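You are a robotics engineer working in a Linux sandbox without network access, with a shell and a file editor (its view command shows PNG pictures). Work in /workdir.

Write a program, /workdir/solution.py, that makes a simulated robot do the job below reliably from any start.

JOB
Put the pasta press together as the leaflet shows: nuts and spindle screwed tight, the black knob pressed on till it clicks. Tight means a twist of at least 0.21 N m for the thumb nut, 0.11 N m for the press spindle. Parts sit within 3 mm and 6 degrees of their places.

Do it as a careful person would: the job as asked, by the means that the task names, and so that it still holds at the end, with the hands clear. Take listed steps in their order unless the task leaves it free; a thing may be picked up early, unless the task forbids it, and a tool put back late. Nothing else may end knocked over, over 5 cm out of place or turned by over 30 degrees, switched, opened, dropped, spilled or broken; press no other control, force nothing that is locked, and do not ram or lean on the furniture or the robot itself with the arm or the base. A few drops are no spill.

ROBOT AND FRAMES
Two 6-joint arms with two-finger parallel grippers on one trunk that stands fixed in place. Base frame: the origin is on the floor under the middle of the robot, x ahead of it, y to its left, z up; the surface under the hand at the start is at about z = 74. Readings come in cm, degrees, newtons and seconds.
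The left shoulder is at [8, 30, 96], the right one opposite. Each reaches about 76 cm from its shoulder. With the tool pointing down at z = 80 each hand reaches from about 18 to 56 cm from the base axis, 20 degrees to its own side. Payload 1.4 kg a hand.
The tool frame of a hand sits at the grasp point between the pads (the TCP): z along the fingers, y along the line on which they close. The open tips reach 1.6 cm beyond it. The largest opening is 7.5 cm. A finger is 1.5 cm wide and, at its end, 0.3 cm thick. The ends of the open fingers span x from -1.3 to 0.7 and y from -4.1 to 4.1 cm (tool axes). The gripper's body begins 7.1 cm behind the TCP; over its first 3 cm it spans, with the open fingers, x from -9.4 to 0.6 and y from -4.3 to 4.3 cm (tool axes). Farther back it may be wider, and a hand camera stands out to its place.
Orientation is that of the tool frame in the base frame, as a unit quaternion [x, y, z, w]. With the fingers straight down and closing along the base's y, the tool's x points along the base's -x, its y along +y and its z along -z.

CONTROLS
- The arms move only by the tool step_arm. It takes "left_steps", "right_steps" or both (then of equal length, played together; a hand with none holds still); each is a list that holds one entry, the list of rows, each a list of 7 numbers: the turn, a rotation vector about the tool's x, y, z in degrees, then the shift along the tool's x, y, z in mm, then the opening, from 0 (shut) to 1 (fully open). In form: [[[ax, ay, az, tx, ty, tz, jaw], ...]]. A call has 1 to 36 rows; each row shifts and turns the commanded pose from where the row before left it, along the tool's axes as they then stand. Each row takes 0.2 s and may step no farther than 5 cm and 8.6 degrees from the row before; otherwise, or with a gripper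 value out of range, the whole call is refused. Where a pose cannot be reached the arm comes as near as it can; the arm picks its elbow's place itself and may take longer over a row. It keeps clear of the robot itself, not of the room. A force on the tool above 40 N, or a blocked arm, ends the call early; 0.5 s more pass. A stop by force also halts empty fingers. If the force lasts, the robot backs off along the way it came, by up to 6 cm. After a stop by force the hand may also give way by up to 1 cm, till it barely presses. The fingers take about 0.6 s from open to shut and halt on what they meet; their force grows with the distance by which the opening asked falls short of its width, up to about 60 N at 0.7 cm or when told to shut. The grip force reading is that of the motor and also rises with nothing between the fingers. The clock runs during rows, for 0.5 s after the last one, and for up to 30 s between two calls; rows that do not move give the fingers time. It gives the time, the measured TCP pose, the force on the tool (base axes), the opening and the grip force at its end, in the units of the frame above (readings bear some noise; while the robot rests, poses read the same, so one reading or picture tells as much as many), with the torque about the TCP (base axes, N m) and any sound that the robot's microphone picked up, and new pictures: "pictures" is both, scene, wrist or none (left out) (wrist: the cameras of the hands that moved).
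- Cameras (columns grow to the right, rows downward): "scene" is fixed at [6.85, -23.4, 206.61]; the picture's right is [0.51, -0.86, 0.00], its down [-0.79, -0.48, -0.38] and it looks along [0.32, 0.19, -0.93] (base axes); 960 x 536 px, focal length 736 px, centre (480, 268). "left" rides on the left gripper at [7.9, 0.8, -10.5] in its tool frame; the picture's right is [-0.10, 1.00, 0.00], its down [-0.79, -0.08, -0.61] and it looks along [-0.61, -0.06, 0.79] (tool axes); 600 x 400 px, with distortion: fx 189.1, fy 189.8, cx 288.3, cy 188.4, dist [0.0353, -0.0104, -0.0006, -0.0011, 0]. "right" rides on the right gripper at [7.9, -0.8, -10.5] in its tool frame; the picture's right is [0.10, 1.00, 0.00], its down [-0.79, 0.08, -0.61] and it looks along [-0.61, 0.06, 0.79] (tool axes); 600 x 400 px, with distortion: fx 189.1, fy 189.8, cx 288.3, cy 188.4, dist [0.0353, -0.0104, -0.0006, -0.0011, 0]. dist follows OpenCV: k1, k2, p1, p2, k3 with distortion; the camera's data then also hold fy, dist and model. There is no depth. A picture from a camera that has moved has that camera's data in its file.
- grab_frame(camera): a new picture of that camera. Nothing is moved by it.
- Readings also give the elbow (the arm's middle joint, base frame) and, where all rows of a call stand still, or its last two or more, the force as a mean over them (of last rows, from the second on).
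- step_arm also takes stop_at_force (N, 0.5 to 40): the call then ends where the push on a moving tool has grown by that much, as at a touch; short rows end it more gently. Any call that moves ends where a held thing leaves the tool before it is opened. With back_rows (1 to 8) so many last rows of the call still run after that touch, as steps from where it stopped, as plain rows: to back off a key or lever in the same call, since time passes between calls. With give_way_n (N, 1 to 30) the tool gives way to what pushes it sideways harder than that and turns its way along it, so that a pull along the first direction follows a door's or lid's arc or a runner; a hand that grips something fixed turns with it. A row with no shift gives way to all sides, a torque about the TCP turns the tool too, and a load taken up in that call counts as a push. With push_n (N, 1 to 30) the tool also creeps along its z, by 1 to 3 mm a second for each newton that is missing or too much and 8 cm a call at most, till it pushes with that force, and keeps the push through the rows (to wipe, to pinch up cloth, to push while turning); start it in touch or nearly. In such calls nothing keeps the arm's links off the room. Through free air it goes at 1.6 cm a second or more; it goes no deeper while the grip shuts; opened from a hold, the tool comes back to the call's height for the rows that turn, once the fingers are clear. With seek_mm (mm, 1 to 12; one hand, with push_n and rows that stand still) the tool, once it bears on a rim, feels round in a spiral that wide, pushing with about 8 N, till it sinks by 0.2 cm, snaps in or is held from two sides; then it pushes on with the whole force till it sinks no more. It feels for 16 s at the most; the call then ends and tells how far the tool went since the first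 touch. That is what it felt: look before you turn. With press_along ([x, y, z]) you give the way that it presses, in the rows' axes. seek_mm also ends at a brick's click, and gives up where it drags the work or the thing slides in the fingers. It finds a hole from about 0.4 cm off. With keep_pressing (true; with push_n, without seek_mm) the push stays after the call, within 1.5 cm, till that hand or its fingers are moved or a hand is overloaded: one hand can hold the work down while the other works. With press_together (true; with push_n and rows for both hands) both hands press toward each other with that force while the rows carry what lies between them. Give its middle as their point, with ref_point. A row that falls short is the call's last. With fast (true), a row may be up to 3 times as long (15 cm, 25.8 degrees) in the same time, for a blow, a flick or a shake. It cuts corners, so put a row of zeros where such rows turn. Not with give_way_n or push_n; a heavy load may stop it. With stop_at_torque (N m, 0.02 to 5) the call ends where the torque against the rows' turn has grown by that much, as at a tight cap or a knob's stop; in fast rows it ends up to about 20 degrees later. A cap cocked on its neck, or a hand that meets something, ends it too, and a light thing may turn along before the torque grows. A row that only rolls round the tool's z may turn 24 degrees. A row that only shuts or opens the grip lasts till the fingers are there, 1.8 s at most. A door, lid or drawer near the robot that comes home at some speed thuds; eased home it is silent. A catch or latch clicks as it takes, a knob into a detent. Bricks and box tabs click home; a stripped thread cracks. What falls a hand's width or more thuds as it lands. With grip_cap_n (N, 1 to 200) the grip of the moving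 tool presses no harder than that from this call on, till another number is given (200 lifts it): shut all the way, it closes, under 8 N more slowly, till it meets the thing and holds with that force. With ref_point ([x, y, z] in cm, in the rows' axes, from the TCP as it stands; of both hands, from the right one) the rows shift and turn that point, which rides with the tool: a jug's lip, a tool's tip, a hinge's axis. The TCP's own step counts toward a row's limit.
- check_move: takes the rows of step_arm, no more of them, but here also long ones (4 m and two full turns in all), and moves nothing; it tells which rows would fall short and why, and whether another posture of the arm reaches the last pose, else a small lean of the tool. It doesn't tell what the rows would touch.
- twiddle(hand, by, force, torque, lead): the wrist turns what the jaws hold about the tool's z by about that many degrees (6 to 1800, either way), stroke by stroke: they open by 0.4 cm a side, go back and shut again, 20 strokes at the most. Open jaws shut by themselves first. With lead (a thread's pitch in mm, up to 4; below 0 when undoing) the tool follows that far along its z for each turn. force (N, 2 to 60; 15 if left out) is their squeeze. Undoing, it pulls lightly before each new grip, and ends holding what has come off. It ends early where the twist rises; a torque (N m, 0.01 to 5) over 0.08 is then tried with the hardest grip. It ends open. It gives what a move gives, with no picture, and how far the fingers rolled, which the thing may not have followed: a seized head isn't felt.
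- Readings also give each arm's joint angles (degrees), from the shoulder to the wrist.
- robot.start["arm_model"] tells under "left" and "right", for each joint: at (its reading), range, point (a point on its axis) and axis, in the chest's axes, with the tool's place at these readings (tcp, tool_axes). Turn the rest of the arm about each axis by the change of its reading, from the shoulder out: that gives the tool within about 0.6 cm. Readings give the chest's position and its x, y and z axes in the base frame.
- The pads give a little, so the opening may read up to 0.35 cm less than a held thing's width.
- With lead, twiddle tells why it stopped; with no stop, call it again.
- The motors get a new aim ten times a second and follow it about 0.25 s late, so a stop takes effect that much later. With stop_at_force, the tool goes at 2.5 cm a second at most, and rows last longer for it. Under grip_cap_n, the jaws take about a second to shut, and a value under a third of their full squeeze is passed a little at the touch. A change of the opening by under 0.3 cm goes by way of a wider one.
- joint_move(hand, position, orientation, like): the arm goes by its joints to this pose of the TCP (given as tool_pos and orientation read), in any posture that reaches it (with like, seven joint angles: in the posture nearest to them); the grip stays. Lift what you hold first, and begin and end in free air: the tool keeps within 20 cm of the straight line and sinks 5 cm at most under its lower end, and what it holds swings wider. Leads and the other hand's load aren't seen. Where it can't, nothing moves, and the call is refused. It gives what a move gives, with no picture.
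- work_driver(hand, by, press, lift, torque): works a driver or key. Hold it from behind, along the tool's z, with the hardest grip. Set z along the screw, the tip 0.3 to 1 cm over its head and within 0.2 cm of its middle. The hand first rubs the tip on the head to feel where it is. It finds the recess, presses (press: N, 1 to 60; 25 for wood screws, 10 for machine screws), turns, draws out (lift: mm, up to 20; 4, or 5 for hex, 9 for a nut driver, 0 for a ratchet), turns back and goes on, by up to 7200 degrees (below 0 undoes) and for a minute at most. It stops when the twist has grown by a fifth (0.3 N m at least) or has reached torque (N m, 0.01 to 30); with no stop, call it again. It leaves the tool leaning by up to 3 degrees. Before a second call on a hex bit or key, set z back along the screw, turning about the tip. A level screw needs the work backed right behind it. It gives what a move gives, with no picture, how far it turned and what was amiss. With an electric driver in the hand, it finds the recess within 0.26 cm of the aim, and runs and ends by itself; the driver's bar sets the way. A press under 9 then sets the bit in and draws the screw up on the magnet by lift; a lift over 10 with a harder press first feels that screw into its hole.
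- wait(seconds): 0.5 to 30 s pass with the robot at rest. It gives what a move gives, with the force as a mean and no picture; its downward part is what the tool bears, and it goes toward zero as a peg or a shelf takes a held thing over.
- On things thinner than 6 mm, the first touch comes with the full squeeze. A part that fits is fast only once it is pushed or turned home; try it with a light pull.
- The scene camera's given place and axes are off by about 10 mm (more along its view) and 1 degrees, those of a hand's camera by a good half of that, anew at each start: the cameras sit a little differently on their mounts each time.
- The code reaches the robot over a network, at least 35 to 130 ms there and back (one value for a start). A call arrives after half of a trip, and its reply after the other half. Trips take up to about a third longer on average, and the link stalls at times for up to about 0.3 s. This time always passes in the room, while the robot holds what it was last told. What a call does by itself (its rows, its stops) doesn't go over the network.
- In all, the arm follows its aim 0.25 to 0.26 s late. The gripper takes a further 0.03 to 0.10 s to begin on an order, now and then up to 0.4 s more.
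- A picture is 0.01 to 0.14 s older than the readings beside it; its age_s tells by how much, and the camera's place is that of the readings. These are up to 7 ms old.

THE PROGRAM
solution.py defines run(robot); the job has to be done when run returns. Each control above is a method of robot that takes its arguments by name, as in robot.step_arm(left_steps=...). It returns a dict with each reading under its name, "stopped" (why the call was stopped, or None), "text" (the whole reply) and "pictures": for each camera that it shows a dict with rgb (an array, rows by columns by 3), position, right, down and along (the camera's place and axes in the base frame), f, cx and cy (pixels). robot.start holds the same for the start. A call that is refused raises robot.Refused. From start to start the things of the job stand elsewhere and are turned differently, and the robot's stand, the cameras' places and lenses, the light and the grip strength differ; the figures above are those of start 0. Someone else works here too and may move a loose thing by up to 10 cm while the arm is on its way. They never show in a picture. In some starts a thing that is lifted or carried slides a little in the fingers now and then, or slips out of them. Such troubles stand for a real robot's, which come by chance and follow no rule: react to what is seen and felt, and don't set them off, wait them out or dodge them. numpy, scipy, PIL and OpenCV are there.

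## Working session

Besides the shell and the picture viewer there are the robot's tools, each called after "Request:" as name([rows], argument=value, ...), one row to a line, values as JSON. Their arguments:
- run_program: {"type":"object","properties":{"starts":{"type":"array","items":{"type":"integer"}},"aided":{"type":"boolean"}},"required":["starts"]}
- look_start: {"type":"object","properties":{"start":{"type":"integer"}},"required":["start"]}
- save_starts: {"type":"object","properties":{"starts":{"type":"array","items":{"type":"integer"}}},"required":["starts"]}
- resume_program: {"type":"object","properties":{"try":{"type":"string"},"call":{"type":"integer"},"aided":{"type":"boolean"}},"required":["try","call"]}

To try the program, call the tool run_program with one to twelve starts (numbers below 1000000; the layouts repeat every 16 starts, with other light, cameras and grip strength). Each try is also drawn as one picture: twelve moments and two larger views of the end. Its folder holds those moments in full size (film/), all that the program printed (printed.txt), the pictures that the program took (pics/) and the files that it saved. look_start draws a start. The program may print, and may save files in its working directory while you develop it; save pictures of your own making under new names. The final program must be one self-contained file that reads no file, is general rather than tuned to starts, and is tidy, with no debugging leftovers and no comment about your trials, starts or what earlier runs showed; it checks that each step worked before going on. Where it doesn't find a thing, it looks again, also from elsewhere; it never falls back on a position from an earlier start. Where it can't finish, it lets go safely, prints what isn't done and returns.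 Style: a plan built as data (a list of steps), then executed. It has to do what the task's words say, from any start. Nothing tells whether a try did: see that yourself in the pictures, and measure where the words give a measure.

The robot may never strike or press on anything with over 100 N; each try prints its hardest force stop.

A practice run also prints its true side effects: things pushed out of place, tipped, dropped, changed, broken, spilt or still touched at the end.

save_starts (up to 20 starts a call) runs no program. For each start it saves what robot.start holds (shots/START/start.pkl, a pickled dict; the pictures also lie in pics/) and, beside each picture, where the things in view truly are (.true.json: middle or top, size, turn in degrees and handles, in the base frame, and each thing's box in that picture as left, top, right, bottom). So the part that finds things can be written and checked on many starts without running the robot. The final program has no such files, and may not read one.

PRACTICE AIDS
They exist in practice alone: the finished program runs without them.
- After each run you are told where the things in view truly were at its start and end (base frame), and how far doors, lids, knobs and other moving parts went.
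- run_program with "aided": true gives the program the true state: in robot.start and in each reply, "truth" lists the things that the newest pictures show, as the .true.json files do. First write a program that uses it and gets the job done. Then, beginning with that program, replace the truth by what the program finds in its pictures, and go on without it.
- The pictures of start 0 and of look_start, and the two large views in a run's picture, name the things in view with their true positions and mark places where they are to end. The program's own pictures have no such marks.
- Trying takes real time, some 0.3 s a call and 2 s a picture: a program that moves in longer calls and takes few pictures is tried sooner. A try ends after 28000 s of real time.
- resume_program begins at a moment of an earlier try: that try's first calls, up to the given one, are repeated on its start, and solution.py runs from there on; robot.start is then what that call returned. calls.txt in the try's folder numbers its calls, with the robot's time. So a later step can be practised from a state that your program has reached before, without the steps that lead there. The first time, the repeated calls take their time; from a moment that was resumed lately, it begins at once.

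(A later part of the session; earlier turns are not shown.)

```bash
cd /workdir && cat src/c_models.py src/d_picture.py tmp/dev.py && cat src/x_collect.py
```

```text
from b_shapes import *  # build:drop

POST_Y, POST_TOP, SEAT_FLOOR, SEAT_RIM = 5.2, 17.65, 4.95, 5.65
SHAPES = {
    "base": [Hull([(x * (5.39 - cut), y * (8.9 - cut), z) for x in (-1, 1) for y in (-1, 1)
                   for cut, z in ((0.09, 0), (0, 0.09), (0, 1.21), (0.09, 1.3))], GREEN),
             box((-3.39, 3.39), (-6.77, 6.77), (3.82, SEAT_FLOOR), GREEN),
             Lathe([(3.2, SEAT_FLOOR), (3.2, SEAT_RIM), (2.4, SEAT_RIM), (2.4, SEAT_FLOOR)], GREEN)]
            + [solid for y in (-POST_Y, POST_Y) for solid in
               (rod(1.0, 1.3, 3.82, GREEN, (0, y)), rod(0.39, SEAT_FLOOR, POST_TOP, STEEL, (0, y)))],
    "die": [Lathe([(0, 0), (2.15, 0), (2.3, 0.15), (2.3, 1.82), (2.15, 1.97), (0, 1.97)], BRASS)],
    "barrel": [Lathe([(2.35, 0), (2.79, 0), (2.79, 8.45), (2.35, 8.45), (2.35, 0)], [STEEL, STEEL, RIM, HOLLOW])],
    "piston": [Lathe([(0, 0), (2.29, 0), (2.29, 1.6), (1.1, 1.6), (1.1, 4.17), (0, 4.17)], WHITE)],
    "yoke": [box((-1.8, 1.8), (-6.9, 6.9), (0, 1.8), RED),
             Lathe([(1.5, 1.8), (1.5, 2.15), (0.86, 2.15), (0, 2.15)], [BRASS, BRASS, HOLLOW])]
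            + [Lathe([(0.45, 1.805), (0, 1.805)], HOLLOW, (0, y)) for y in (-POST_Y, POST_Y)],
    "nut": [Lathe([(0, 0), (1.5, 0), (1.5, 1.58), (0.4, 1.58), (0, 1.58)], [BRASS, BRASS, BRASS, HOLLOW])],
    "spindle": [Lathe([(0, 0), (0.74, 0), (0.74, 5.0), (1.4, 5.0), (1.4, 7.55), (0.76, 7.55), (0.76, 9.7),
                       (0.4, 9.9), (0.4, 10.95), (0, 10.95)], STEEL)],
    "stand": [box((-2.98, 2.98), (-2.98, 2.98), (0, 3.55), BLOCK)],
    "wheel": [Lathe([(3.85, 0), (4.53, 0), (4.68, 0.15), (4.68, 0.78), (4.53, 0.93), (3.85, 0.93), (3.7, 0.78),
                     (3.7, 0.15), (3.85, 0)], RED),
              Lathe([(0, 0), (1.39, 0), (1.39, 2.29), (0.7, 2.29), (0, 2.29)], [RED, RED, RED, HOLLOW])]
             + [box((-3.8, 3.8), (-0.33, 0.33), (0.15, 0.78), RED, a) for a in (0, 60, 120)],
    "knob": [Lathe([(0, 0), (1.09, 0), (1.09, 1.62), (0.69, 2.07), (0, 2.07)], BLACK)],
}
PAINT = {"base": GREEN, "die": BRASS, "barrel": STEEL, "piston": WHITE, "yoke": RED, "nut": BRASS,
         "spindle": STEEL, "stand": BLOCK, "wheel": RED, "knob": BLACK}
TURN_PERIOD = {"base": 180, "yoke": 180, "stand": 90, "wheel": 60}

# A finger in three levels, tip first: tool z, x of its two edges, thickness.
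FINGER_LEVELS = [(1.42, 0.32, -0.94, 0.27), (-1.56, 0.55, -3.13, 0.63), (-4.4, 0.71, -4.78, 1.65)]


def finger(side):
    rings = [[(x, side * y, z) for x in (near, far) for y in (0, thick)] for z, near, far, thick in FINGER_LEVELS]
    return [Hull(rings[0] + rings[1], BLACK), Hull(rings[1] + rings[2], BLACK),
            Hull([(x, side * y, z) for z, xs in ((-4.4, (0.9, -5.0)), (-7.6, (1.3, -9.4)))
                  for x in xs for y in (-0.1, 2.4)], HIDDEN)]


FINGERS = {side: finger(side) for side in (-1, 1)}
PALM = [box((-9.6, 1.2), (-4.6, 4.6), (-10.0, -5.9), HIDDEN), box((-8.5, -0.4), (-3.9, 3.9), (-22.0, -10.0), HIDDEN)]
BOOM = [box((-1.0, 11.0), (-2.4, 2.4), (-14.5, -9.3), HIDDEN)]
from c_models import *  # build:drop

TABLE_Z = 74.0
WOOD_RGB = np.array([175.0, 130.0, 85.0])


def ramp(value, low, high):
    return np.clip((value - low) / (high - low), 0.0, 1.0)


class Picture:
    """A camera picture with its lens, its given pose and a colour score for each paint."""

    def __init__(self, data):
        self.rgb = np.asarray(data["rgb"], np.float32)
        self.focal = np.array([data["f"], data.get("fy", data["f"])], float)
        self.middle = np.array([data["cx"], data["cy"]], float) - 0.5
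        self.dist = np.asarray(data["dist"] if data.get("dist") is not None else np.zeros(5), float)
        axes = Rotation.from_matrix(np.c_[data["right"], data["down"], data["along"]]).as_matrix()
        self.given = frame(axes, data["position"])
        self.size = np.array(self.rgb.shape[1::-1])
        self.score = None

    def project(self, points):
        x, y = (points[:, :2] / np.maximum(points[:, 2:], 1e-3)).T
        k1, k2, p1, p2, k3 = self.dist
        r2 = np.minimum(x * x + y * y, 5.0)
        radial = 1 + r2 * (k1 + r2 * (k2 + r2 * k3))
        x, y = np.clip(x, -9, 9), np.clip(y, -9, 9)
        return np.c_[x * radial + 2 * p1 * x * y + p2 * (r2 + 2 * x * x),
                     y * radial + 2 * p2 * x * y + p1 * (r2 + 2 * y * y)] * self.focal + self.middle

    def rays(self, pixels):
        flat = ((np.asarray(pixels, float) - self.middle) / self.focal).reshape(-1, 1, 2)
        flat = cv2.undistortPoints(flat, np.eye(3), self.dist).reshape(-1, 2)
        return unit(np.c_[flat, np.ones(len(flat))])

    def shows(self, pixels, margin=0.0):
        return ((pixels >= margin) & (pixels <= self.size - 1 - margin)).all(-1)

    def grade(self, camera):
        """Balance the colours on the wooden table top and score every pixel for each paint."""
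        spots = np.array([(x, y, TABLE_Z) for x in np.arange(25, 70, 1.5) for y in np.arange(-50, 42, 1.5)])
        pixels = self.project(apply(inv(camera), spots))
        colours = sample(self.rgb, pixels[self.shows(pixels)][None])[0] if self.shows(pixels).any() else np.zeros((0, 3))
        colours = colours[(colours[:, 0] > 1.12 * colours[:, 1]) & (colours[:, 1] > 1.15 * colours[:, 2])]
        colours = colours[colours[:, 1] > 60]
        if len(colours) > 30:
            self.rgb = self.rgb * (WOOD_RGB / np.median(colours, 0)).astype(np.float32)
        r, g, b = np.moveaxis(np.log(cv2.GaussianBlur(self.rgb, (0, 0), 0.6) + 8.0), 2, 0)
        u, v = r - g, g - b
        level = np.exp(np.maximum(r, g))
        self.score = np.zeros(self.rgb.shape[:2] + (HIDDEN + 1,), np.float32)
        self.score[..., GREEN] = ramp(-u, 0.02, 0.2) * ramp(level, 170, 140)
        self.score[..., RED] = ramp(u - v, 0.2, 0.45) * ramp(u, 0.4, 0.6)
        self.score[..., BRASS] = ramp(v, 0.52, 0.68) * ramp(v - u, 0.0, 0.15)
        self.score[..., WHITE] = ramp(u + v, 0.45, 0.3) * ramp(level, 105, 135)
        self.score[..., BLACK] = ramp(level, 105, 80) * ramp(u + v, 0.7, 0.5) * ramp(u, -0.2, -0.05)
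        self.score[..., HOLLOW] = ramp(level, 130, 80)


def sample(image, pixels):
    pixels = np.asarray(pixels, np.float32)
    return cv2.remap(image, pixels[..., 0], pixels[..., 1], cv2.INTER_LINEAR, borderMode=cv2.BORDER_REPLICATE)


class Outline:
    """Visible points on the borders between paints, as a camera should see them."""

    def __init__(self, picture, camera, bodies, wanted):
        eye, to_camera = camera[:3, 3], inv(camera)
        parts = [(np.zeros(0, int), np.zeros((0, 3)), np.zeros((0, 3)), np.zeros((0, 3)), np.zeros(0, int))]
        for index in wanted:
            solids, pose = bodies[index]
            o, T = apply(inv(pose), eye), to_camera @ pose
            for k, solid in enumerate(solids):
                step = 2.0 * max(np.linalg.norm(solid.centre - o), 8.0) / picture.focal[0]
                for points, tangents in solid.edges(o, step):
                    parts.append((np.full(len(points), index), points, apply(T, points), tangents @ T[:3, :3].T, np.full(len(points), k)))
        self.body, self.local, self.seen, tangents, self.solid = (np.concatenate(column) for column in zip(*parts))
        self.pixel = picture.project(self.seen)
        self.normal = unit(picture.project(self.seen + 0.01 * tangents) - self.pixel)[:, ::-1] * [1, -1]
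        self.keep((self.seen[:, 2] > 2.0) & picture.shows(self.pixel, 4))
        self.inner = self.outer = np.zeros(len(self.body), int)
        self.clear = np.zeros(len(self.body), bool)
        if not len(self.body):
            return
        offsets = np.array([-2.6, -1.2, -0.15, 0.15, 1.2, 2.6])
        rays = picture.rays(self.pixel + offsets[:, None, None] * self.normal) @ camera[:3, :3].T
        depth, paint, owner = (a.reshape(len(offsets), -1) for a in cast(bodies, eye, rays))
        distance = np.linalg.norm(self.seen, axis=1)
        flip = np.where(owner[2] == owner[3], np.abs(depth[3] - distance) < np.abs(depth[2] - distance),
                        owner[3] == self.body)
        self.normal[flip] *= -1
        depth, paint, owner = (np.where(flip, a[::-1], a) for a in (depth, paint, owner))
        self.inner, self.outer = paint[2], paint[3]
        self.clear = (paint[0] == paint[2]) & (paint[5] == paint[3])
        self.keep((owner[2] == self.body) & (np.abs(depth[2] - distance) < 0.03 * distance)
                  & (depth[3] > 0.985 * distance) & (paint[2] != paint[3]) & (paint[1] == paint[2])
                  & (paint[4] == paint[3]) & (paint != HIDDEN).all(0))

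    def keep(self, which):
        for name, value in vars(self).items():
            setattr(self, name, value[which])

    def match(self, picture, spread):
        """For each point, how far along its normal the picture has that border, and how plainly."""
        reach = np.ceil(min(3 * spread.max(), 24.0)) + 4
        s = np.arange(-reach, reach + 0.25, 0.5)
        line = self.pixel[:, None] + s[:, None] * self.normal[:, None]
        across = self.normal[:, None, ::-1] * [1, -1]
        colour = sum(sample(picture.rgb, line + k * across) for k in (-0.8, 0, 0.8)) / 3
        cell = np.clip(np.rint(line).astype(int), 0, picture.size - 1)
        first, second = (picture.score[cell[..., 1], cell[..., 0], paint[:, None]] for paint in (self.inner, self.outer))
        before, after = (lambda a: a[:, :-8]), (lambda a: a[:, 8:])
        jump = after(colour) - before(colour)
        slope = cv2.sepFilter2D(colour, -1, np.array([-1, -2, -1.7, 0, 1.7, 2, 1]) / 8.7, np.ones(1))[:, 4:-4]
        strength = np.maximum((slope * unit(jump)).sum(2), 0)
        fit = np.maximum(before(first) - after(first), after(second) - before(second))
        plain = ~np.isin(self.inner, SCORED) & ~np.isin(self.outer, SCORED)
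        fit = np.where(plain[:, None], 0.5, fit)
        quality = np.maximum(fit, 0) * strength / (strength + 6.0)
        peak = np.zeros(strength.shape, bool)
        peak[:, 1:-1] = (strength[:, 1:-1] >= strength[:, :-2]) & (strength[:, 1:-1] > strength[:, 2:])
        s = s[4:-4]
        merit = peak * quality * np.sqrt(strength) * np.exp(-0.25 * (s / spread[:, None]) ** 2) * (np.abs(s) <= 3 * spread[:, None])
        rows, at = np.arange(len(merit)), np.clip(merit.argmax(1), 1, len(s) - 2)
        a, b, c = ((slope[rows, at + k] * unit(jump[rows, at])).sum(1) for k in (-1, 0, 1))
        offset = s[at] + 0.5 * np.clip(0.5 * (a - c) / np.minimum(a - 2 * b + c, -1e-6), -1, 1)
        return offset, np.where(merit[rows, at] > 0, quality[rows, at], 0.0)

    def leverage(self, picture):
        """Pixels along the normal for a turn and a shift of each point in the camera's frame."""
        pull = np.stack([((picture.project(self.seen + 1e-3 * axis) - self.pixel) * self.normal).sum(1)
                         for axis in np.eye(3)], 1) / 1e-3
        return np.c_[np.cross(self.seen, pull), pull]


SCORED = (GREEN, RED, BRASS, WHITE, BLACK, HOLLOW)


def twist(v):
    return frame(rot(v[:3]), v[3:])


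def untwist(T):
    return np.r_[cv2.Rodrigues(np.ascontiguousarray(T[:3, :3]))[0].ravel(), T[:3, 3]]
import sys,pickle,time; sys.path.insert(0,'/workdir/src')
from d_picture import *
np.set_printoptions(precision=2,suppress=True,linewidth=220)
NAMES={'pasta die':'die','press barrel':'barrel','press piston':'piston','press yoke':'yoke','hand wheel':'wheel','thumb nut':'nut','press spindle':'spindle','spindle knob':'knob'}
def reading(r,h): return frame(Rotation.from_quat(r[h+'_orientation']).as_matrix(), r[h+'_tool_pos'])
def truth_bodies(log):
    th={}
    for r in log:
        for t in r.get('truth',[]):
            if t['name'] in NAMES: th[(NAMES[t['name']],*t['centre'][:2])]=frame(turn('z',t['yaw']+90),(*t['centre'][:2],t['foot_top_z'][0]))
    out=[(k[0],v) for k,v in th.items()]
    out+=[('stand',frame(np.eye(3),(*v[:2,3],74))) for k,v in out if k=='spindle']
    return out
def draw(pic,o,off=None,q=None,k=3,flip=True):
    im=cv2.resize(np.clip(pic.rgb,0,255).astype(np.uint8)[...,::-1],None,fx=k,fy=k,interpolation=cv2.INTER_CUBIC).copy()
    for i,p in enumerate(o.pixel):
        c=(0,255,0) if q is None or (q[i]>0.2 and abs(off[i])<1) else (255,255,0) if q[i]>0.2 else (255,0,255)
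        cv2.circle(im,tuple(int(v) for v in ((p+.5)*k-.5)*16),12,c,-1,cv2.LINE_AA,4)
    return im[::-1,::-1] if flip else im
def adj(T):
    R,p=T[:3,:3],T[:3,3]; A=np.zeros((6,6));A[:3,:3]=A[3:,3:]=R;A[3:,:3]=np.cross(p,R.T).T;return A

import pickle
def reading(r,h):
    return frame(Rotation.from_quat(r[h+'_orientation']).as_matrix(), r[h+'_tool_pos'])
def rows_to(A,B,jaw,n=8):
    rv=rotvec(A[:3,:3].T@B[:3,:3]); d=B[:3,3]-A[:3,3]
    rows=[];R=A[:3,:3]
    for i in range(n):
        rows.append([*np.degrees(rv/n),*(R.T@d/n*10),jaw]); R=R@rot(rv/n)
    return [[float(x) for x in r] for r in rows]+[[0,0,0,0,0,0,jaw]]
def run(robot):
    r=robot.start; log=[dict(r)]
    for p,hd,lean,jaw in [((34,22,95),-12,3,1.0),((44,17,94),-15,18,0.5),((44,28,94),5,15,0.0)]:
        r=robot.step_arm(pictures='wrist',**{h+'_steps':[rows_to(reading(r,h),tool_pose((p[0],-s*p[1]-3,p[2]),-s*hd,lean),jaw)] for h,s in SIDE.items()})
        log.append(dict(r))
    pickle.dump(log,open('log.pkl','wb'))
```

View /workdir/start0/pics/000_scene.png

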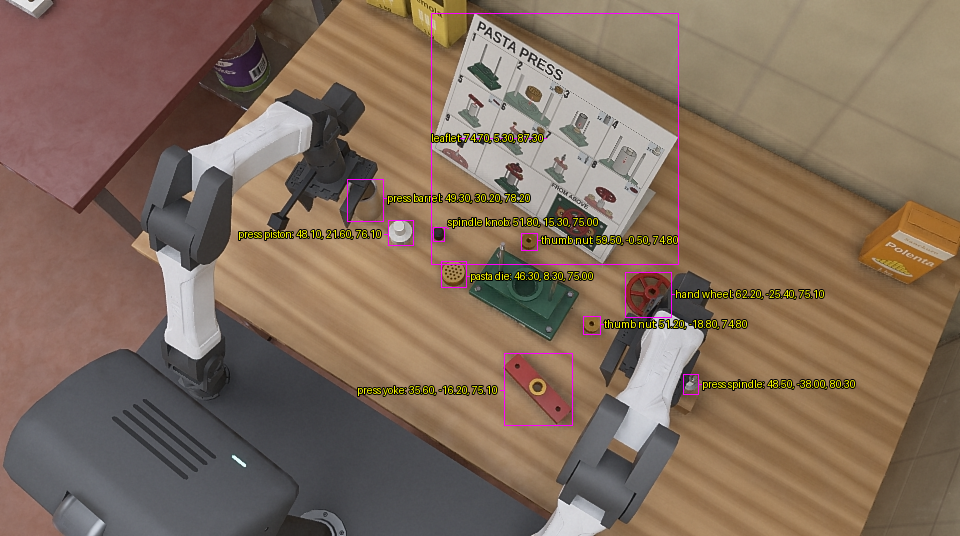

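```bash
cd /workdir && cat tmp/ba.py tmp/mont.py tmp/crop.py tmp/t7.py; ls runs/005_start17 runs/005_start17/pics; cat shots/0/pics/*scene.true.json | head -c 3000
```

```text
from dev import *
import os
P0=dict(A=5.4,B=9.0,h0=1.1,ch=0.12,a=3.35,b=6.8,z1=3.7,z2=4.8,rr=3.0,zr=5.5,py=5.2,pr=0.4,zt=17.6,lr=1.0,ly=5.2,
 dr=2.3,dc=0.2,dh=2.0,br=2.8,bi=2.4,bh=8.5,sr=2.3,sh=1.6,sr2=1.1,sh2=4.2,yx=1.8,yy=6.9,yh=1.9,ur=1.5,uh=2.2,ui=0.95,hr=0.5,hy=5.2,
 nr=1.5,nh=1.6,ni=0.5,tr=0.7,tz=4.8,cr=1.4,cz=7.6,xr=0.7,xz=9.9,ir=0.35,iz=11.0,sx=3.0,sy=3.0,sz=3.7,
 wi=3.8,wo=4.7,wh=0.9,wc=0.2,wr=1.35,wz=2.3,wb=0.7,ww=0.35,w0=0.1,w1=0.8,kr=1.1,kh=1.6,kr2=0.65,kh2=2.1,
 f0z=1.9,f0n=0.1,f0f=-1.0,f0t=0.15,f1z=-1.0,f1n=0.4,f1f=-3.2,f1t=0.53,f2n=0.72,f2f=-5.7,f2t=1.9,fi=0.0)
def build(p):
    class P: pass
    g=P(); g.__dict__.update(p)
    S={"base":[Hull([(sx*(g.A-c),sy*(g.B-c),z) for sx in(-1,1) for sy in(-1,1) for c,z in((g.ch,0),(0,g.ch),(0,g.h0-g.ch),(g.ch,g.h0))],GREEN),box((-g.a,g.a),(-g.b,g.b),(g.z1,g.z2),GREEN),Lathe([(g.rr,g.z2),(g.rr,g.zr),(0,g.zr)],GREEN)]+[s for k in(-1,1) for s in (rod(g.lr,g.h0,g.z1,GREEN,(0,k*g.ly)),rod(g.pr,g.z2,g.zt,STEEL,(0,k*g.py)))],
    "die":[Lathe([(0,0),(g.dr-g.dc,0),(g.dr,g.dc),(g.dr,g.dh-g.dc),(g.dr-g.dc,g.dh),(0,g.dh)],BRASS)],
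    "barrel":[Lathe([(g.bi,0),(g.br,0),(g.br,g.bh),(g.bi,g.bh),(g.bi,0)],[STEEL,STEEL,RIM,HOLLOW])],
    "piston":[Lathe([(0,0),(g.sr,0),(g.sr,g.sh),(g.sr2,g.sh),(g.sr2,g.sh2),(0,g.sh2)],WHITE)],
    "yoke":[box((-g.yx,g.yx),(-g.yy,g.yy),(0,g.yh),RED),Lathe([(g.ur,g.yh),(g.ur,g.uh),(g.ui,g.uh),(0,g.uh)],[BRASS,BRASS,HOLLOW])]+[Lathe([(g.hr,g.yh+.005),(0,g.yh+.005)],HOLLOW,(0,k*g.hy)) for k in(-1,1)],
    "nut":[Lathe([(0,0),(g.nr,0),(g.nr,g.nh),(g.ni,g.nh),(0,g.nh)],[BRASS,BRASS,BRASS,HOLLOW])],
    "spindle":[Lathe([(0,0),(g.tr,0),(g.tr,g.tz),(g.cr,g.tz),(g.cr,g.cz),(g.xr,g.cz),(g.xr,g.xz),(g.ir,g.xz),(g.ir,g.iz),(0,g.iz)],STEEL)],
    "stand":[box((-g.sx,g.sx),(-g.sy,g.sy),(0,g.sz),BLOCK)],
    "wheel":[Lathe([(g.wi+g.wc,0),(g.wo-g.wc,0),(g.wo,g.wc),(g.wo,g.wh-g.wc),(g.wo-g.wc,g.wh),(g.wi+g.wc,g.wh),(g.wi,g.wh-g.wc),(g.wi,g.wc),(g.wi+g.wc,0)],RED),Lathe([(0,0),(g.wr,0),(g.wr,g.wz),(g.wb,g.wz),(0,g.wz)],[RED,RED,RED,HOLLOW])]+[box((-3.9,3.9),(-g.ww,g.ww),(g.w0,g.w1),RED,a) for a in(30,90,150)],
    "knob":[Lathe([(0,0),(g.kr,0),(g.kr,g.kh),(g.kr2,g.kh2),(0,g.kh2)],BLACK)]}
    for side in(-1,1):
        rings=[[(x,side*(y+g.fi),z) for x in(n,f) for y in(0,t)] for z,n,f,t in[(g.f0z,g.f0n,g.f0f,g.f0t),(g.f1z,g.f1n,g.f1f,g.f1t),(-4.4,g.f2n,g.f2f,g.f2t)]]
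        S[side]=[Hull(rings[0]+rings[1],BLACK),Hull(rings[1]+rings[2],BLACK),FINGERS[side][2]]
    return S
def verts(s): return s.corners if isinstance(s,Hull) else np.c_[s.profile,np.full(len(s.profile),s.at[1])]
def derivs(p):
    S=build(p);D={(n,k):np.zeros(verts(s).shape+(len(p),)) for n in S for k,s in enumerate(S[n])}
    for j,key in enumerate(p):
        S2=build({**p,key:p[key]+1e-3})
        for n in S:
            for k,s in enumerate(S[n]): D[n,k][...,j]=(verts(S2[n][k])-verts(s))/1e-3
    return S,D
def disp(s,D,L):
    if isinstance(s,Hull): V=s.corners;segs=np.array(s.lines);Q=L
    else: V=s.profile;segs=np.c_[np.arange(len(V)-1),np.arange(1,len(V))];d=L-s.at;Q=np.c_[np.hypot(d[:,0],d[:,1]),d[:,2]]
    a,b=V[segs[:,0]],V[segs[:,1]];t=np.clip(((Q[:,None]-a)*(b-a)).sum(2)/np.maximum(((b-a)**2).sum(1),1e-9),0,1)
    i=np.linalg.norm(Q[:,None]-a-t[...,None]*(b-a),axis=2).argmin(1);t=t[np.arange(len(i)),i][:,None,None]
    E=D[segs[i,0]]*(1-t)+D[segs[i,1]]*t
    if isinstance(s,Hull): return E
    u=unit(d*[1,1,0]);return u[:,:,None]*E[:,None,0]+UP[None,:,None]*E[:,None,1]+np.array([0,1,0])[None,:,None]*E[:,None,2]
if __name__=='__main__':
  views=[];base={};mount={};lens={}
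  for st in (0,3,5,7):
    log=pickle.load(open(f'runs/004_start{st}/log.pkl','rb'));tb=truth_bodies(log);base[st]=frame(np.eye(3),(50.2,-5.3,74))
    for i,r in enumerate(log):
        h=r['hand']
        if h not in r['pictures']: continue
        pic=Picture(r['pictures'][h]);T=reading(r,h);mount.setdefault((st,h),inv(T)@pic.given);lens.setdefault((st,h),np.zeros(5))
        views.append(dict(st=st,i=i,h=h,data=r['pictures'][h],T=T,C=None,tb=tb,open=r[h+'_opening'],q=np.delete(r[h+'_joint angles'],2),given=pic.given))
    del log
  nominal=dict(mount)
  p=dict(P0)
  if os.path.exists('tmp/ba.pkl'):
    pp,base,mount,lens,vs,_=pickle.load(open('tmp/ba.pkl','rb'));p.update(pp)
    for v,u in zip(views,vs): v['C']=u['C']
  keys=list(mount);sts=list(base);n0=len(p);N=n0+3*len(sts)+11*len(keys)
  LENS=float(sys.argv[2])
  for it in range(int(sys.argv[1])):
    S,D=derivs(p);H=np.zeros((N,N));G=np.zeros(N);last={};stat={}
    for v in views:
        key=(v['st'],v['h']);pic=Picture(v['data']);pic.grade(pic.given)
        L=lens[key];pic.focal=pic.focal*(1+L[0]);pic.middle=pic.middle+L[1:3];pic.dist=pic.dist+[L[3],0,0,0,0]
        first=v['C'] is None
        if first: v['C']=pic.given@last.get(key,np.eye(4))
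        names=[n for n,_ in v['tb']]+['base',-1,1]
        for sp in ([8,8,6,6,4,3,2,1.2,1] if first else [1.2,0.8]):
            T=v['C']@inv(mount[key])
            bodies=[(S[n],P) for n,P in v['tb']]+[(S['base'],base[v['st']])]+[(S[s],T@frame(p=(0,s*v['open']/2,0))) for s in(-1,1)]+[(PALM,T)]
            o=Outline(pic,v['C'],bodies,range(len(names)));off,q=o.match(pic,np.full(len(o.body),float(sp)));J=o.leverage(pic);off=off-L[4]*(o.outer==ROOM)*np.isin(o.inner,(GREEN,BLACK,RED))
            fin=o.body>=len(names)-2
            w=(q>0.1)*np.minimum(q/0.5,1)*np.where(o.clear,1,0.4)
            def solve(m,prior):
                d=np.zeros(6)
                for _ in range(6):
                    ww=w*m/(1+((off-J@d)/(0.5*sp))**2);d=np.linalg.solve((J.T*ww)@J+np.diag(prior),(J.T*ww)@off)
                return d
            d=solve(~fin,[100]*3+[1]*3);v['C']=v['C']@inv(twist(d))
            if first and key not in last: mount[key]=mount[key]@inv(twist(solve(fin,[1e5]*3+[3]*3)))
        last[key]=inv(pic.given)@v['C']
        r=off-(J@d)*~fin;w=w/(1+(r/0.4)**2)/0.3**2/3
        v['good']=np.mean((np.abs(r)<1)[~fin]&(q>0.1)[~fin])
        if v['good']<0.5: continue
        A=np.zeros((len(r),N))
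        for b,n in enumerate(names):
            Tc=inv(v['C'])@bodies[b][1]
            m=(o.body==b);stat.setdefault(n,[]).extend(zip(r[m],q[m]))
            for k,s in enumerate(S[n]):
                m=(o.body==b)&(o.solid==k)
                if m.any(): A[m,:n0]=np.einsum('ij,ijk->ik',J[m,3:]@Tc[:3,:3],disp(s,D[n,k],o.local[m]))
            if n=='base': m=o.body==b;c=n0+3*sts.index(v['st']);A[m,c:c+3]=(J[m]@adj(Tc))[:,2:5]
        c=n0+3*len(sts)+11*keys.index(key);A[fin,c:c+6]=J[fin]
        e=((o.pixel-pic.middle)*o.normal).sum(1);A[:,c+6]=e;A[:,c+7:c+9]=o.normal;A[:,c+9]=e*((o.seen[:,:2]/o.seen[:,2:])**2).sum(1);A[:,c+10]=(o.outer==ROOM)*np.isin(o.inner,(GREEN,BLACK,RED))
        B=J*~fin[:,None];Hb=np.linalg.inv((B.T*w)@B+np.eye(6));X=(A.T*w)@B
        v['cov']=Hb
        H+=(A.T*w)@A-X@Hb@X.T;G+=(A.T*w)@r-X@Hb@((B.T*w)@r)
    fixed='dr dh br bh sr sh2 yx yy uh nr nh cr iz wo wz kr kh2'.split()
    for j,k in enumerate(p): s=0.03 if k in fixed else 0.3;H[j,j]+=1/s**2;G[j]+=(P0[k]-p[k])/s**2
    for j,key in enumerate(keys):
        c=n0+3*len(sts)+11*j;s=np.array([.007]*3+[.3]*3+[.01*LENS,2*LENS,2*LENS,.01*LENS,.3]);H[c:c+11,c:c+11]+=np.diag(1/s**2);G[c:c+11]+=np.r_[untwist(inv(nominal[key])@mount[key]),-lens[key]]/s**2
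    d=np.linalg.solve(H,G)
    for j,k in enumerate(p): p[k]+=d[j]
    for j,st in enumerate(sts): base[st]=base[st]@twist(np.r_[0,0,d[n0+3*j:n0+3*j+3],0])
    for j,key in enumerate(keys): c=n0+3*len(sts)+11*j;mount[key]=mount[key]@inv(twist(d[c:c+6]));lens[key]=lens[key]+d[c+6:c+11]
    print(it,'good',np.percentile([v['good'] for v in views],[0,5,50]),'step',np.abs(d[:n0]).max())
  print({k:round(float(x),2) for k,x in p.items()})
  for st in sts: print(st,base[st][:3,3],np.degrees(rotvec(base[st][:3,:3]))[2].round(2))
  for k in keys: e=untwist(inv(nominal[k])@mount[k]);print(k,np.degrees(e[:3]),mount[k][:3,3]-nominal[k][:3,3],lens[k]*[100,1,1,100,1])
  print({n:(round(float(np.median(np.abs(np.array(s)[np.array(s)[:,1]>.1,0]))),2),round(float(np.mean(np.array(s)[:,1]>.1)),2)) for n,s in stat.items()})
  pickle.dump((p,base,mount,lens,[{k:x for k,x in v.items() if k!='data'} for v in views],nominal),open('tmp/ba.pkl','wb'))
import sys,pickle,cv2,numpy as np
log=pickle.load(open(sys.argv[1]+'/log.pkl','rb'))
ims=[]
for a in sys.argv[2:]:
    i=int(a.rstrip('o')); r=log[i]; h=r['hand']
    if a.endswith('o'): h={'left':'right','right':'left'}[h]
    im=np.ascontiguousarray(r['pictures'][h]['rgb'][::-1,::-1,::-1]).astype(np.uint8)
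    cv2.putText(im,a,(5,20),0,0.7,(255,255,0),2); ims.append(im)
while len(ims)%3: ims.append(ims[0]*0)
cv2.imwrite('tmp/a.png',np.vstack([np.hstack(ims[i:i+3]) for i in range(0,len(ims),3)]))
print(len(log))
import sys,pickle,cv2,numpy as np
ims=[]
L={}
for a in sys.argv[1:]:
    run,i,x,y,w=a.split(','); x,y,w=int(x),int(y),int(w)
    if run not in L: L[run]=pickle.load(open(f'runs/004_start{run}/log.pkl','rb'))
    r=L[run][int(i)]; h=r['hand']
    im=np.ascontiguousarray(r['pictures'][h]['rgb'][::-1,::-1,::-1]).astype(np.uint8)
    im=cv2.resize(cv2.getRectSubPix(im,(w,w),(x,y)),(520,520),interpolation=cv2.INTER_CUBIC)
    cv2.putText(im,a,(5,20),0,0.6,(255,255,0),1); ims.append(im)
while len(ims)%3: ims.append(ims[0]*0)
cv2.imwrite('tmp/a.png',np.vstack([np.hstack(ims[i:i+3]) for i in range(0,len(ims),3)]))
from ba import *
p,base,mount,lens,views,nominal=pickle.load(open('tmp/ba.pkl','rb'))
def feats(h,q,C,prev):
    T,P,A=forward(h,q);Ci=adj(inv(C))
    J=Ci@np.c_[A,np.cross(P,A)].T*np.pi/180
    masses=[(1.5,(P[1]+P[2])/2,1),(1.0,(P[2]+P[3])/2,2),(0.45,(P[3]+P[4])/2,3),(0.4,P[4],4),(0.6,apply(T,[-4,0,-10]),5)]
    tau=np.array([sum(m*9.8*np.cross(c-P[j],-UP)@A[j]/100 for m,c,k in masses if k>=j) for j in range(6)])
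    return dict(off=(J,2.5),mount=(np.eye(6)*([np.pi/180]*3+[1]*3),[.5]*3+[.4]*3),
      baseR=(Ci@adj(frame(p=P[0]))[:,:2]*np.pi/180,1),baseT=(Ci[:,3:],1),sag=((J*tau)[:,1:5],[.3,.3,1,1]),
      gain=(J*(q-[25,30,80,40,90,0])/57,1),back=(J*np.sign(q-prev)*(np.abs(q-prev)>1),.2),
      toolT=(Ci@adj(T)[:,3:],1),toolR=(Ci@adj(T)[:,:3]*np.pi/180,2),
      rotonly=(Ci@np.c_[A,np.cross(T[:3,3],A)].T*np.pi/180,2.5),
      links=(Ci[:,3:]@np.c_[unit(P[2]-P[1]),unit(P[3]-P[2]),unit(P[4]-P[3]),A[1],A[4]],.3))
for use in ['mount','off mount','off mount baseT','off mount baseT baseR','off mount sag','off mount gain','off mount back','off mount toolT','off mount rotonly','mount rotonly','mount rotonly sag','off mount links','off mount sag baseT','off mount sag back','off mount sag gain back links baseT baseR rotonly']:
  out=[];X=[]
  for key in mount:
    allv=[v for v in views if (v['st'],v['h'])==key];h=key[1];rows=[]
    for k,v in enumerate(allv):
        if not(v['good']>0.62 and np.sqrt(np.trace(v['cov'][3:,3:]))<0.15): continue
        F=feats(h,v['q'],v['given'],allv[max(k-1,0)]['q']);A=np.hstack([F[u][0] for u in use.split()]);s=np.concatenate([np.broadcast_to(F[u][1],F[u][0].shape[1]) for u in use.split()])
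        M=adj(nominal[key]);W=np.linalg.inv(M@v['cov']@M.T*4+np.diag([.002]*3+[.04]*3)**2)
        rows.append((M@A,M@untwist(inv(v['given'])@v['C']),W))
    H=np.diag(1/s**2)+sum(A.T@W@A for A,e,W in rows);G=sum(A.T@W@e for A,e,W in rows)
    X.append(np.linalg.solve(H,G))
    out+=[e-A@np.linalg.solve(H-A.T@W@A,G-A.T@W@e) for A,e,W in rows]
  print(f'{use:55s}',np.sqrt(np.mean(np.square(out),0))*([57.3]*3+[10]*3))
  if use in('off mount sag back',): print(np.array(X))
print('meas sd',np.median([np.sqrt(np.diag(v['cov'])) for v in views if 'cov' in v],0)*([57.3]*3+[10]*3))
runs/005_start17:
calls.txt
film
film.png
log.pkl
pics
printed.txt
solution.py

runs/005_start17/pics:
000_left.json
000_left.png
000_right.json
000_right.png
000_scene.json
000_scene.png
001_left.json
001_left.png
001_right.json
001_right.png
002_left.json
002_left.png
002_right.json
002_right.png
003_left.json
003_left.png
003_right.json
003_right.png
{"time_s": 0.0, "things": [{"name": "pasta die", "centre": [46.3, 8.3, 75.0], "size": [4.6, 4.6, 2.0], "yaw": -73.0, "tilt": 0, "foot_top_z": [74.0, 76.0], "box": [441, 261, 466, 287]}, {"name": "press barrel", "centre": [49.3, 30.2, 78.2], "size": [5.6, 5.6, 8.5], "yaw": -82.0, "tilt": 0, "foot_top_z": [74.0, 82.5], "box": [347, 179, 383, 221]}, {"name": "press piston", "centre": [48.1, 21.6, 76.1], "size": [4.6, 4.6, 4.2], "yaw": -118.0, "tilt": 0, "foot_top_z": [74.0, 78.2], "box": [388, 220, 413, 245]}, {"name": "press yoke", "centre": [35.6, -16.2, 75.1], "size": [13.8, 3.6, 2.2], "yaw": -106.0, "tilt": 0, "foot_top_z": [74.0, 76.2], "box": [504, 353, 572, 425]}, {"name": "hand wheel", "centre": [62.2, -25.4, 75.1], "size": [9.4, 9.4, 2.3], "yaw": -97.0, "tilt": 0, "foot_top_z": [74.0, 76.3], "box": [625, 272, 671, 317]}, {"name": "thumb nut", "centre":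 [59.5, -0.5, 74.8], "size": [3.0, 3.0, 1.6], "yaw": -76.0, "tilt": 0, "foot_top_z": [74.0, 75.6], "box": [521, 233, 537, 250]}, {"name": "thumb nut", "centre": [51.2, -18.8, 74.8], "size": [3.0, 3.0, 1.6], "yaw": -97.0, "tilt": 0, "foot_top_z": [74.0, 75.6], "box": [583, 316, 600, 334]}, {"name": "press spindle", "centre": [48.5, -38.0, 80.3], "size": [2.8, 2.8, 11.0], "yaw": -90.0, "tilt": 0, "foot_top_z": [74.8, 85.8], "box": [683, 374, 698, 394]}, {"name": "spindle knob", "centre": [51.8, 15.3, 75.0], "size": [2.2, 2.2, 2.1], "yaw": -99.0, "tilt": 0, "foot_top_z": [74.0, 76.1], "box": [433, 227, 444, 241]}, {"name": "leaflet", "centre": [74.7, 5.3, 87.3], "size": [42.0, 19.3, 26.5], "yaw": -95.0, "tilt": 0, "foot_top_z": [74.0, 100.5], "box": [431, 13, 678, 264]}]}
```

View /workdir/tmp/leaf.png

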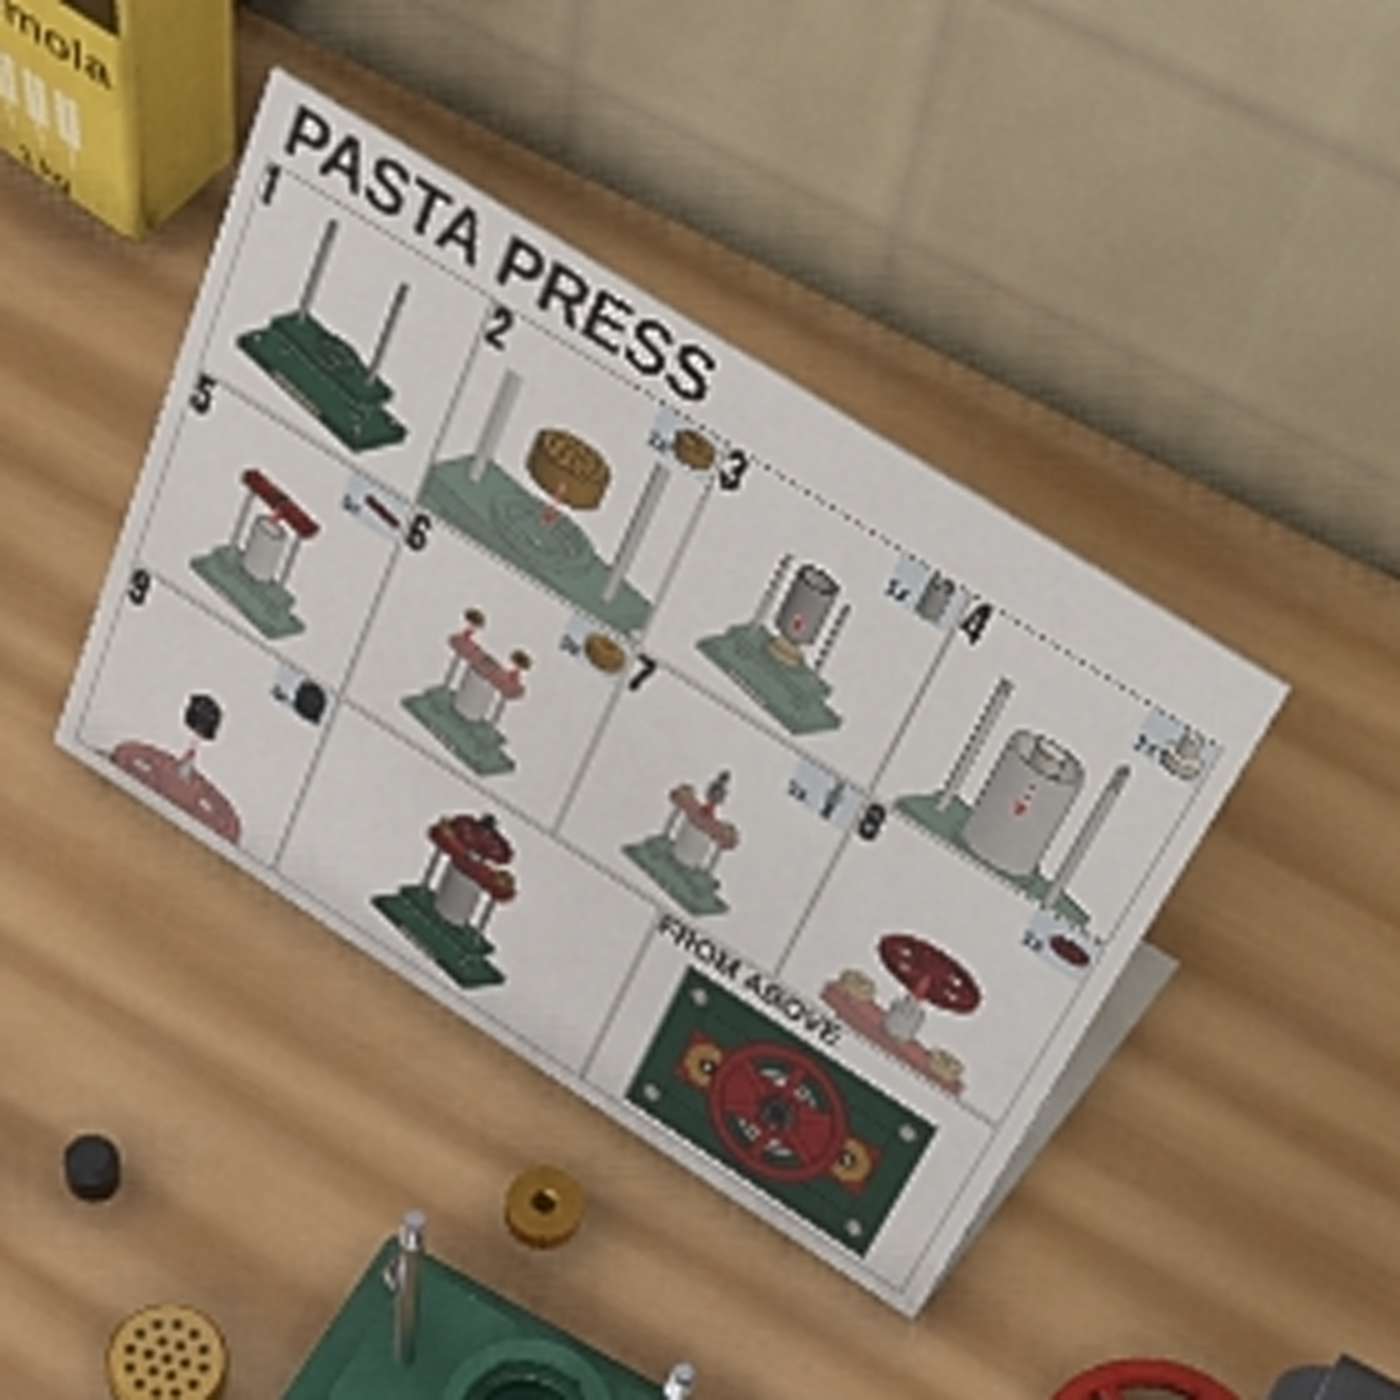

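```bash
cd /workdir && cat > tmp/m2.py <<'E'
import sys,cv2,numpy as np,glob
# montage of png files; wrist pictures turned upright
ims=[]
cols=int(sys.argv[1])
for f in sys.argv[2:]:
    im=cv2.imread(f)
    if 'scene' not in f and im.shape[:2]==(400,600): im=np.ascontiguousarray(im[::-1,::-1])
    im=cv2.resize(im,(600,400))
    cv2.putText(im,f.split('/')[-1],(5,20),0,0.6,(255,255,0),2); ims.append(im)
while len(ims)%cols: ims.append(ims[0]*0)
cv2.imwrite('tmp/a.png',np.vstack([np.hstack(ims[i:i+cols]) for i in range(0,len(ims),cols)]))
E
python tmp/m2.py 2 runs/005_start17/pics/00{0,1,2,3}_{left,right}.png
```

```text
(no output)
```

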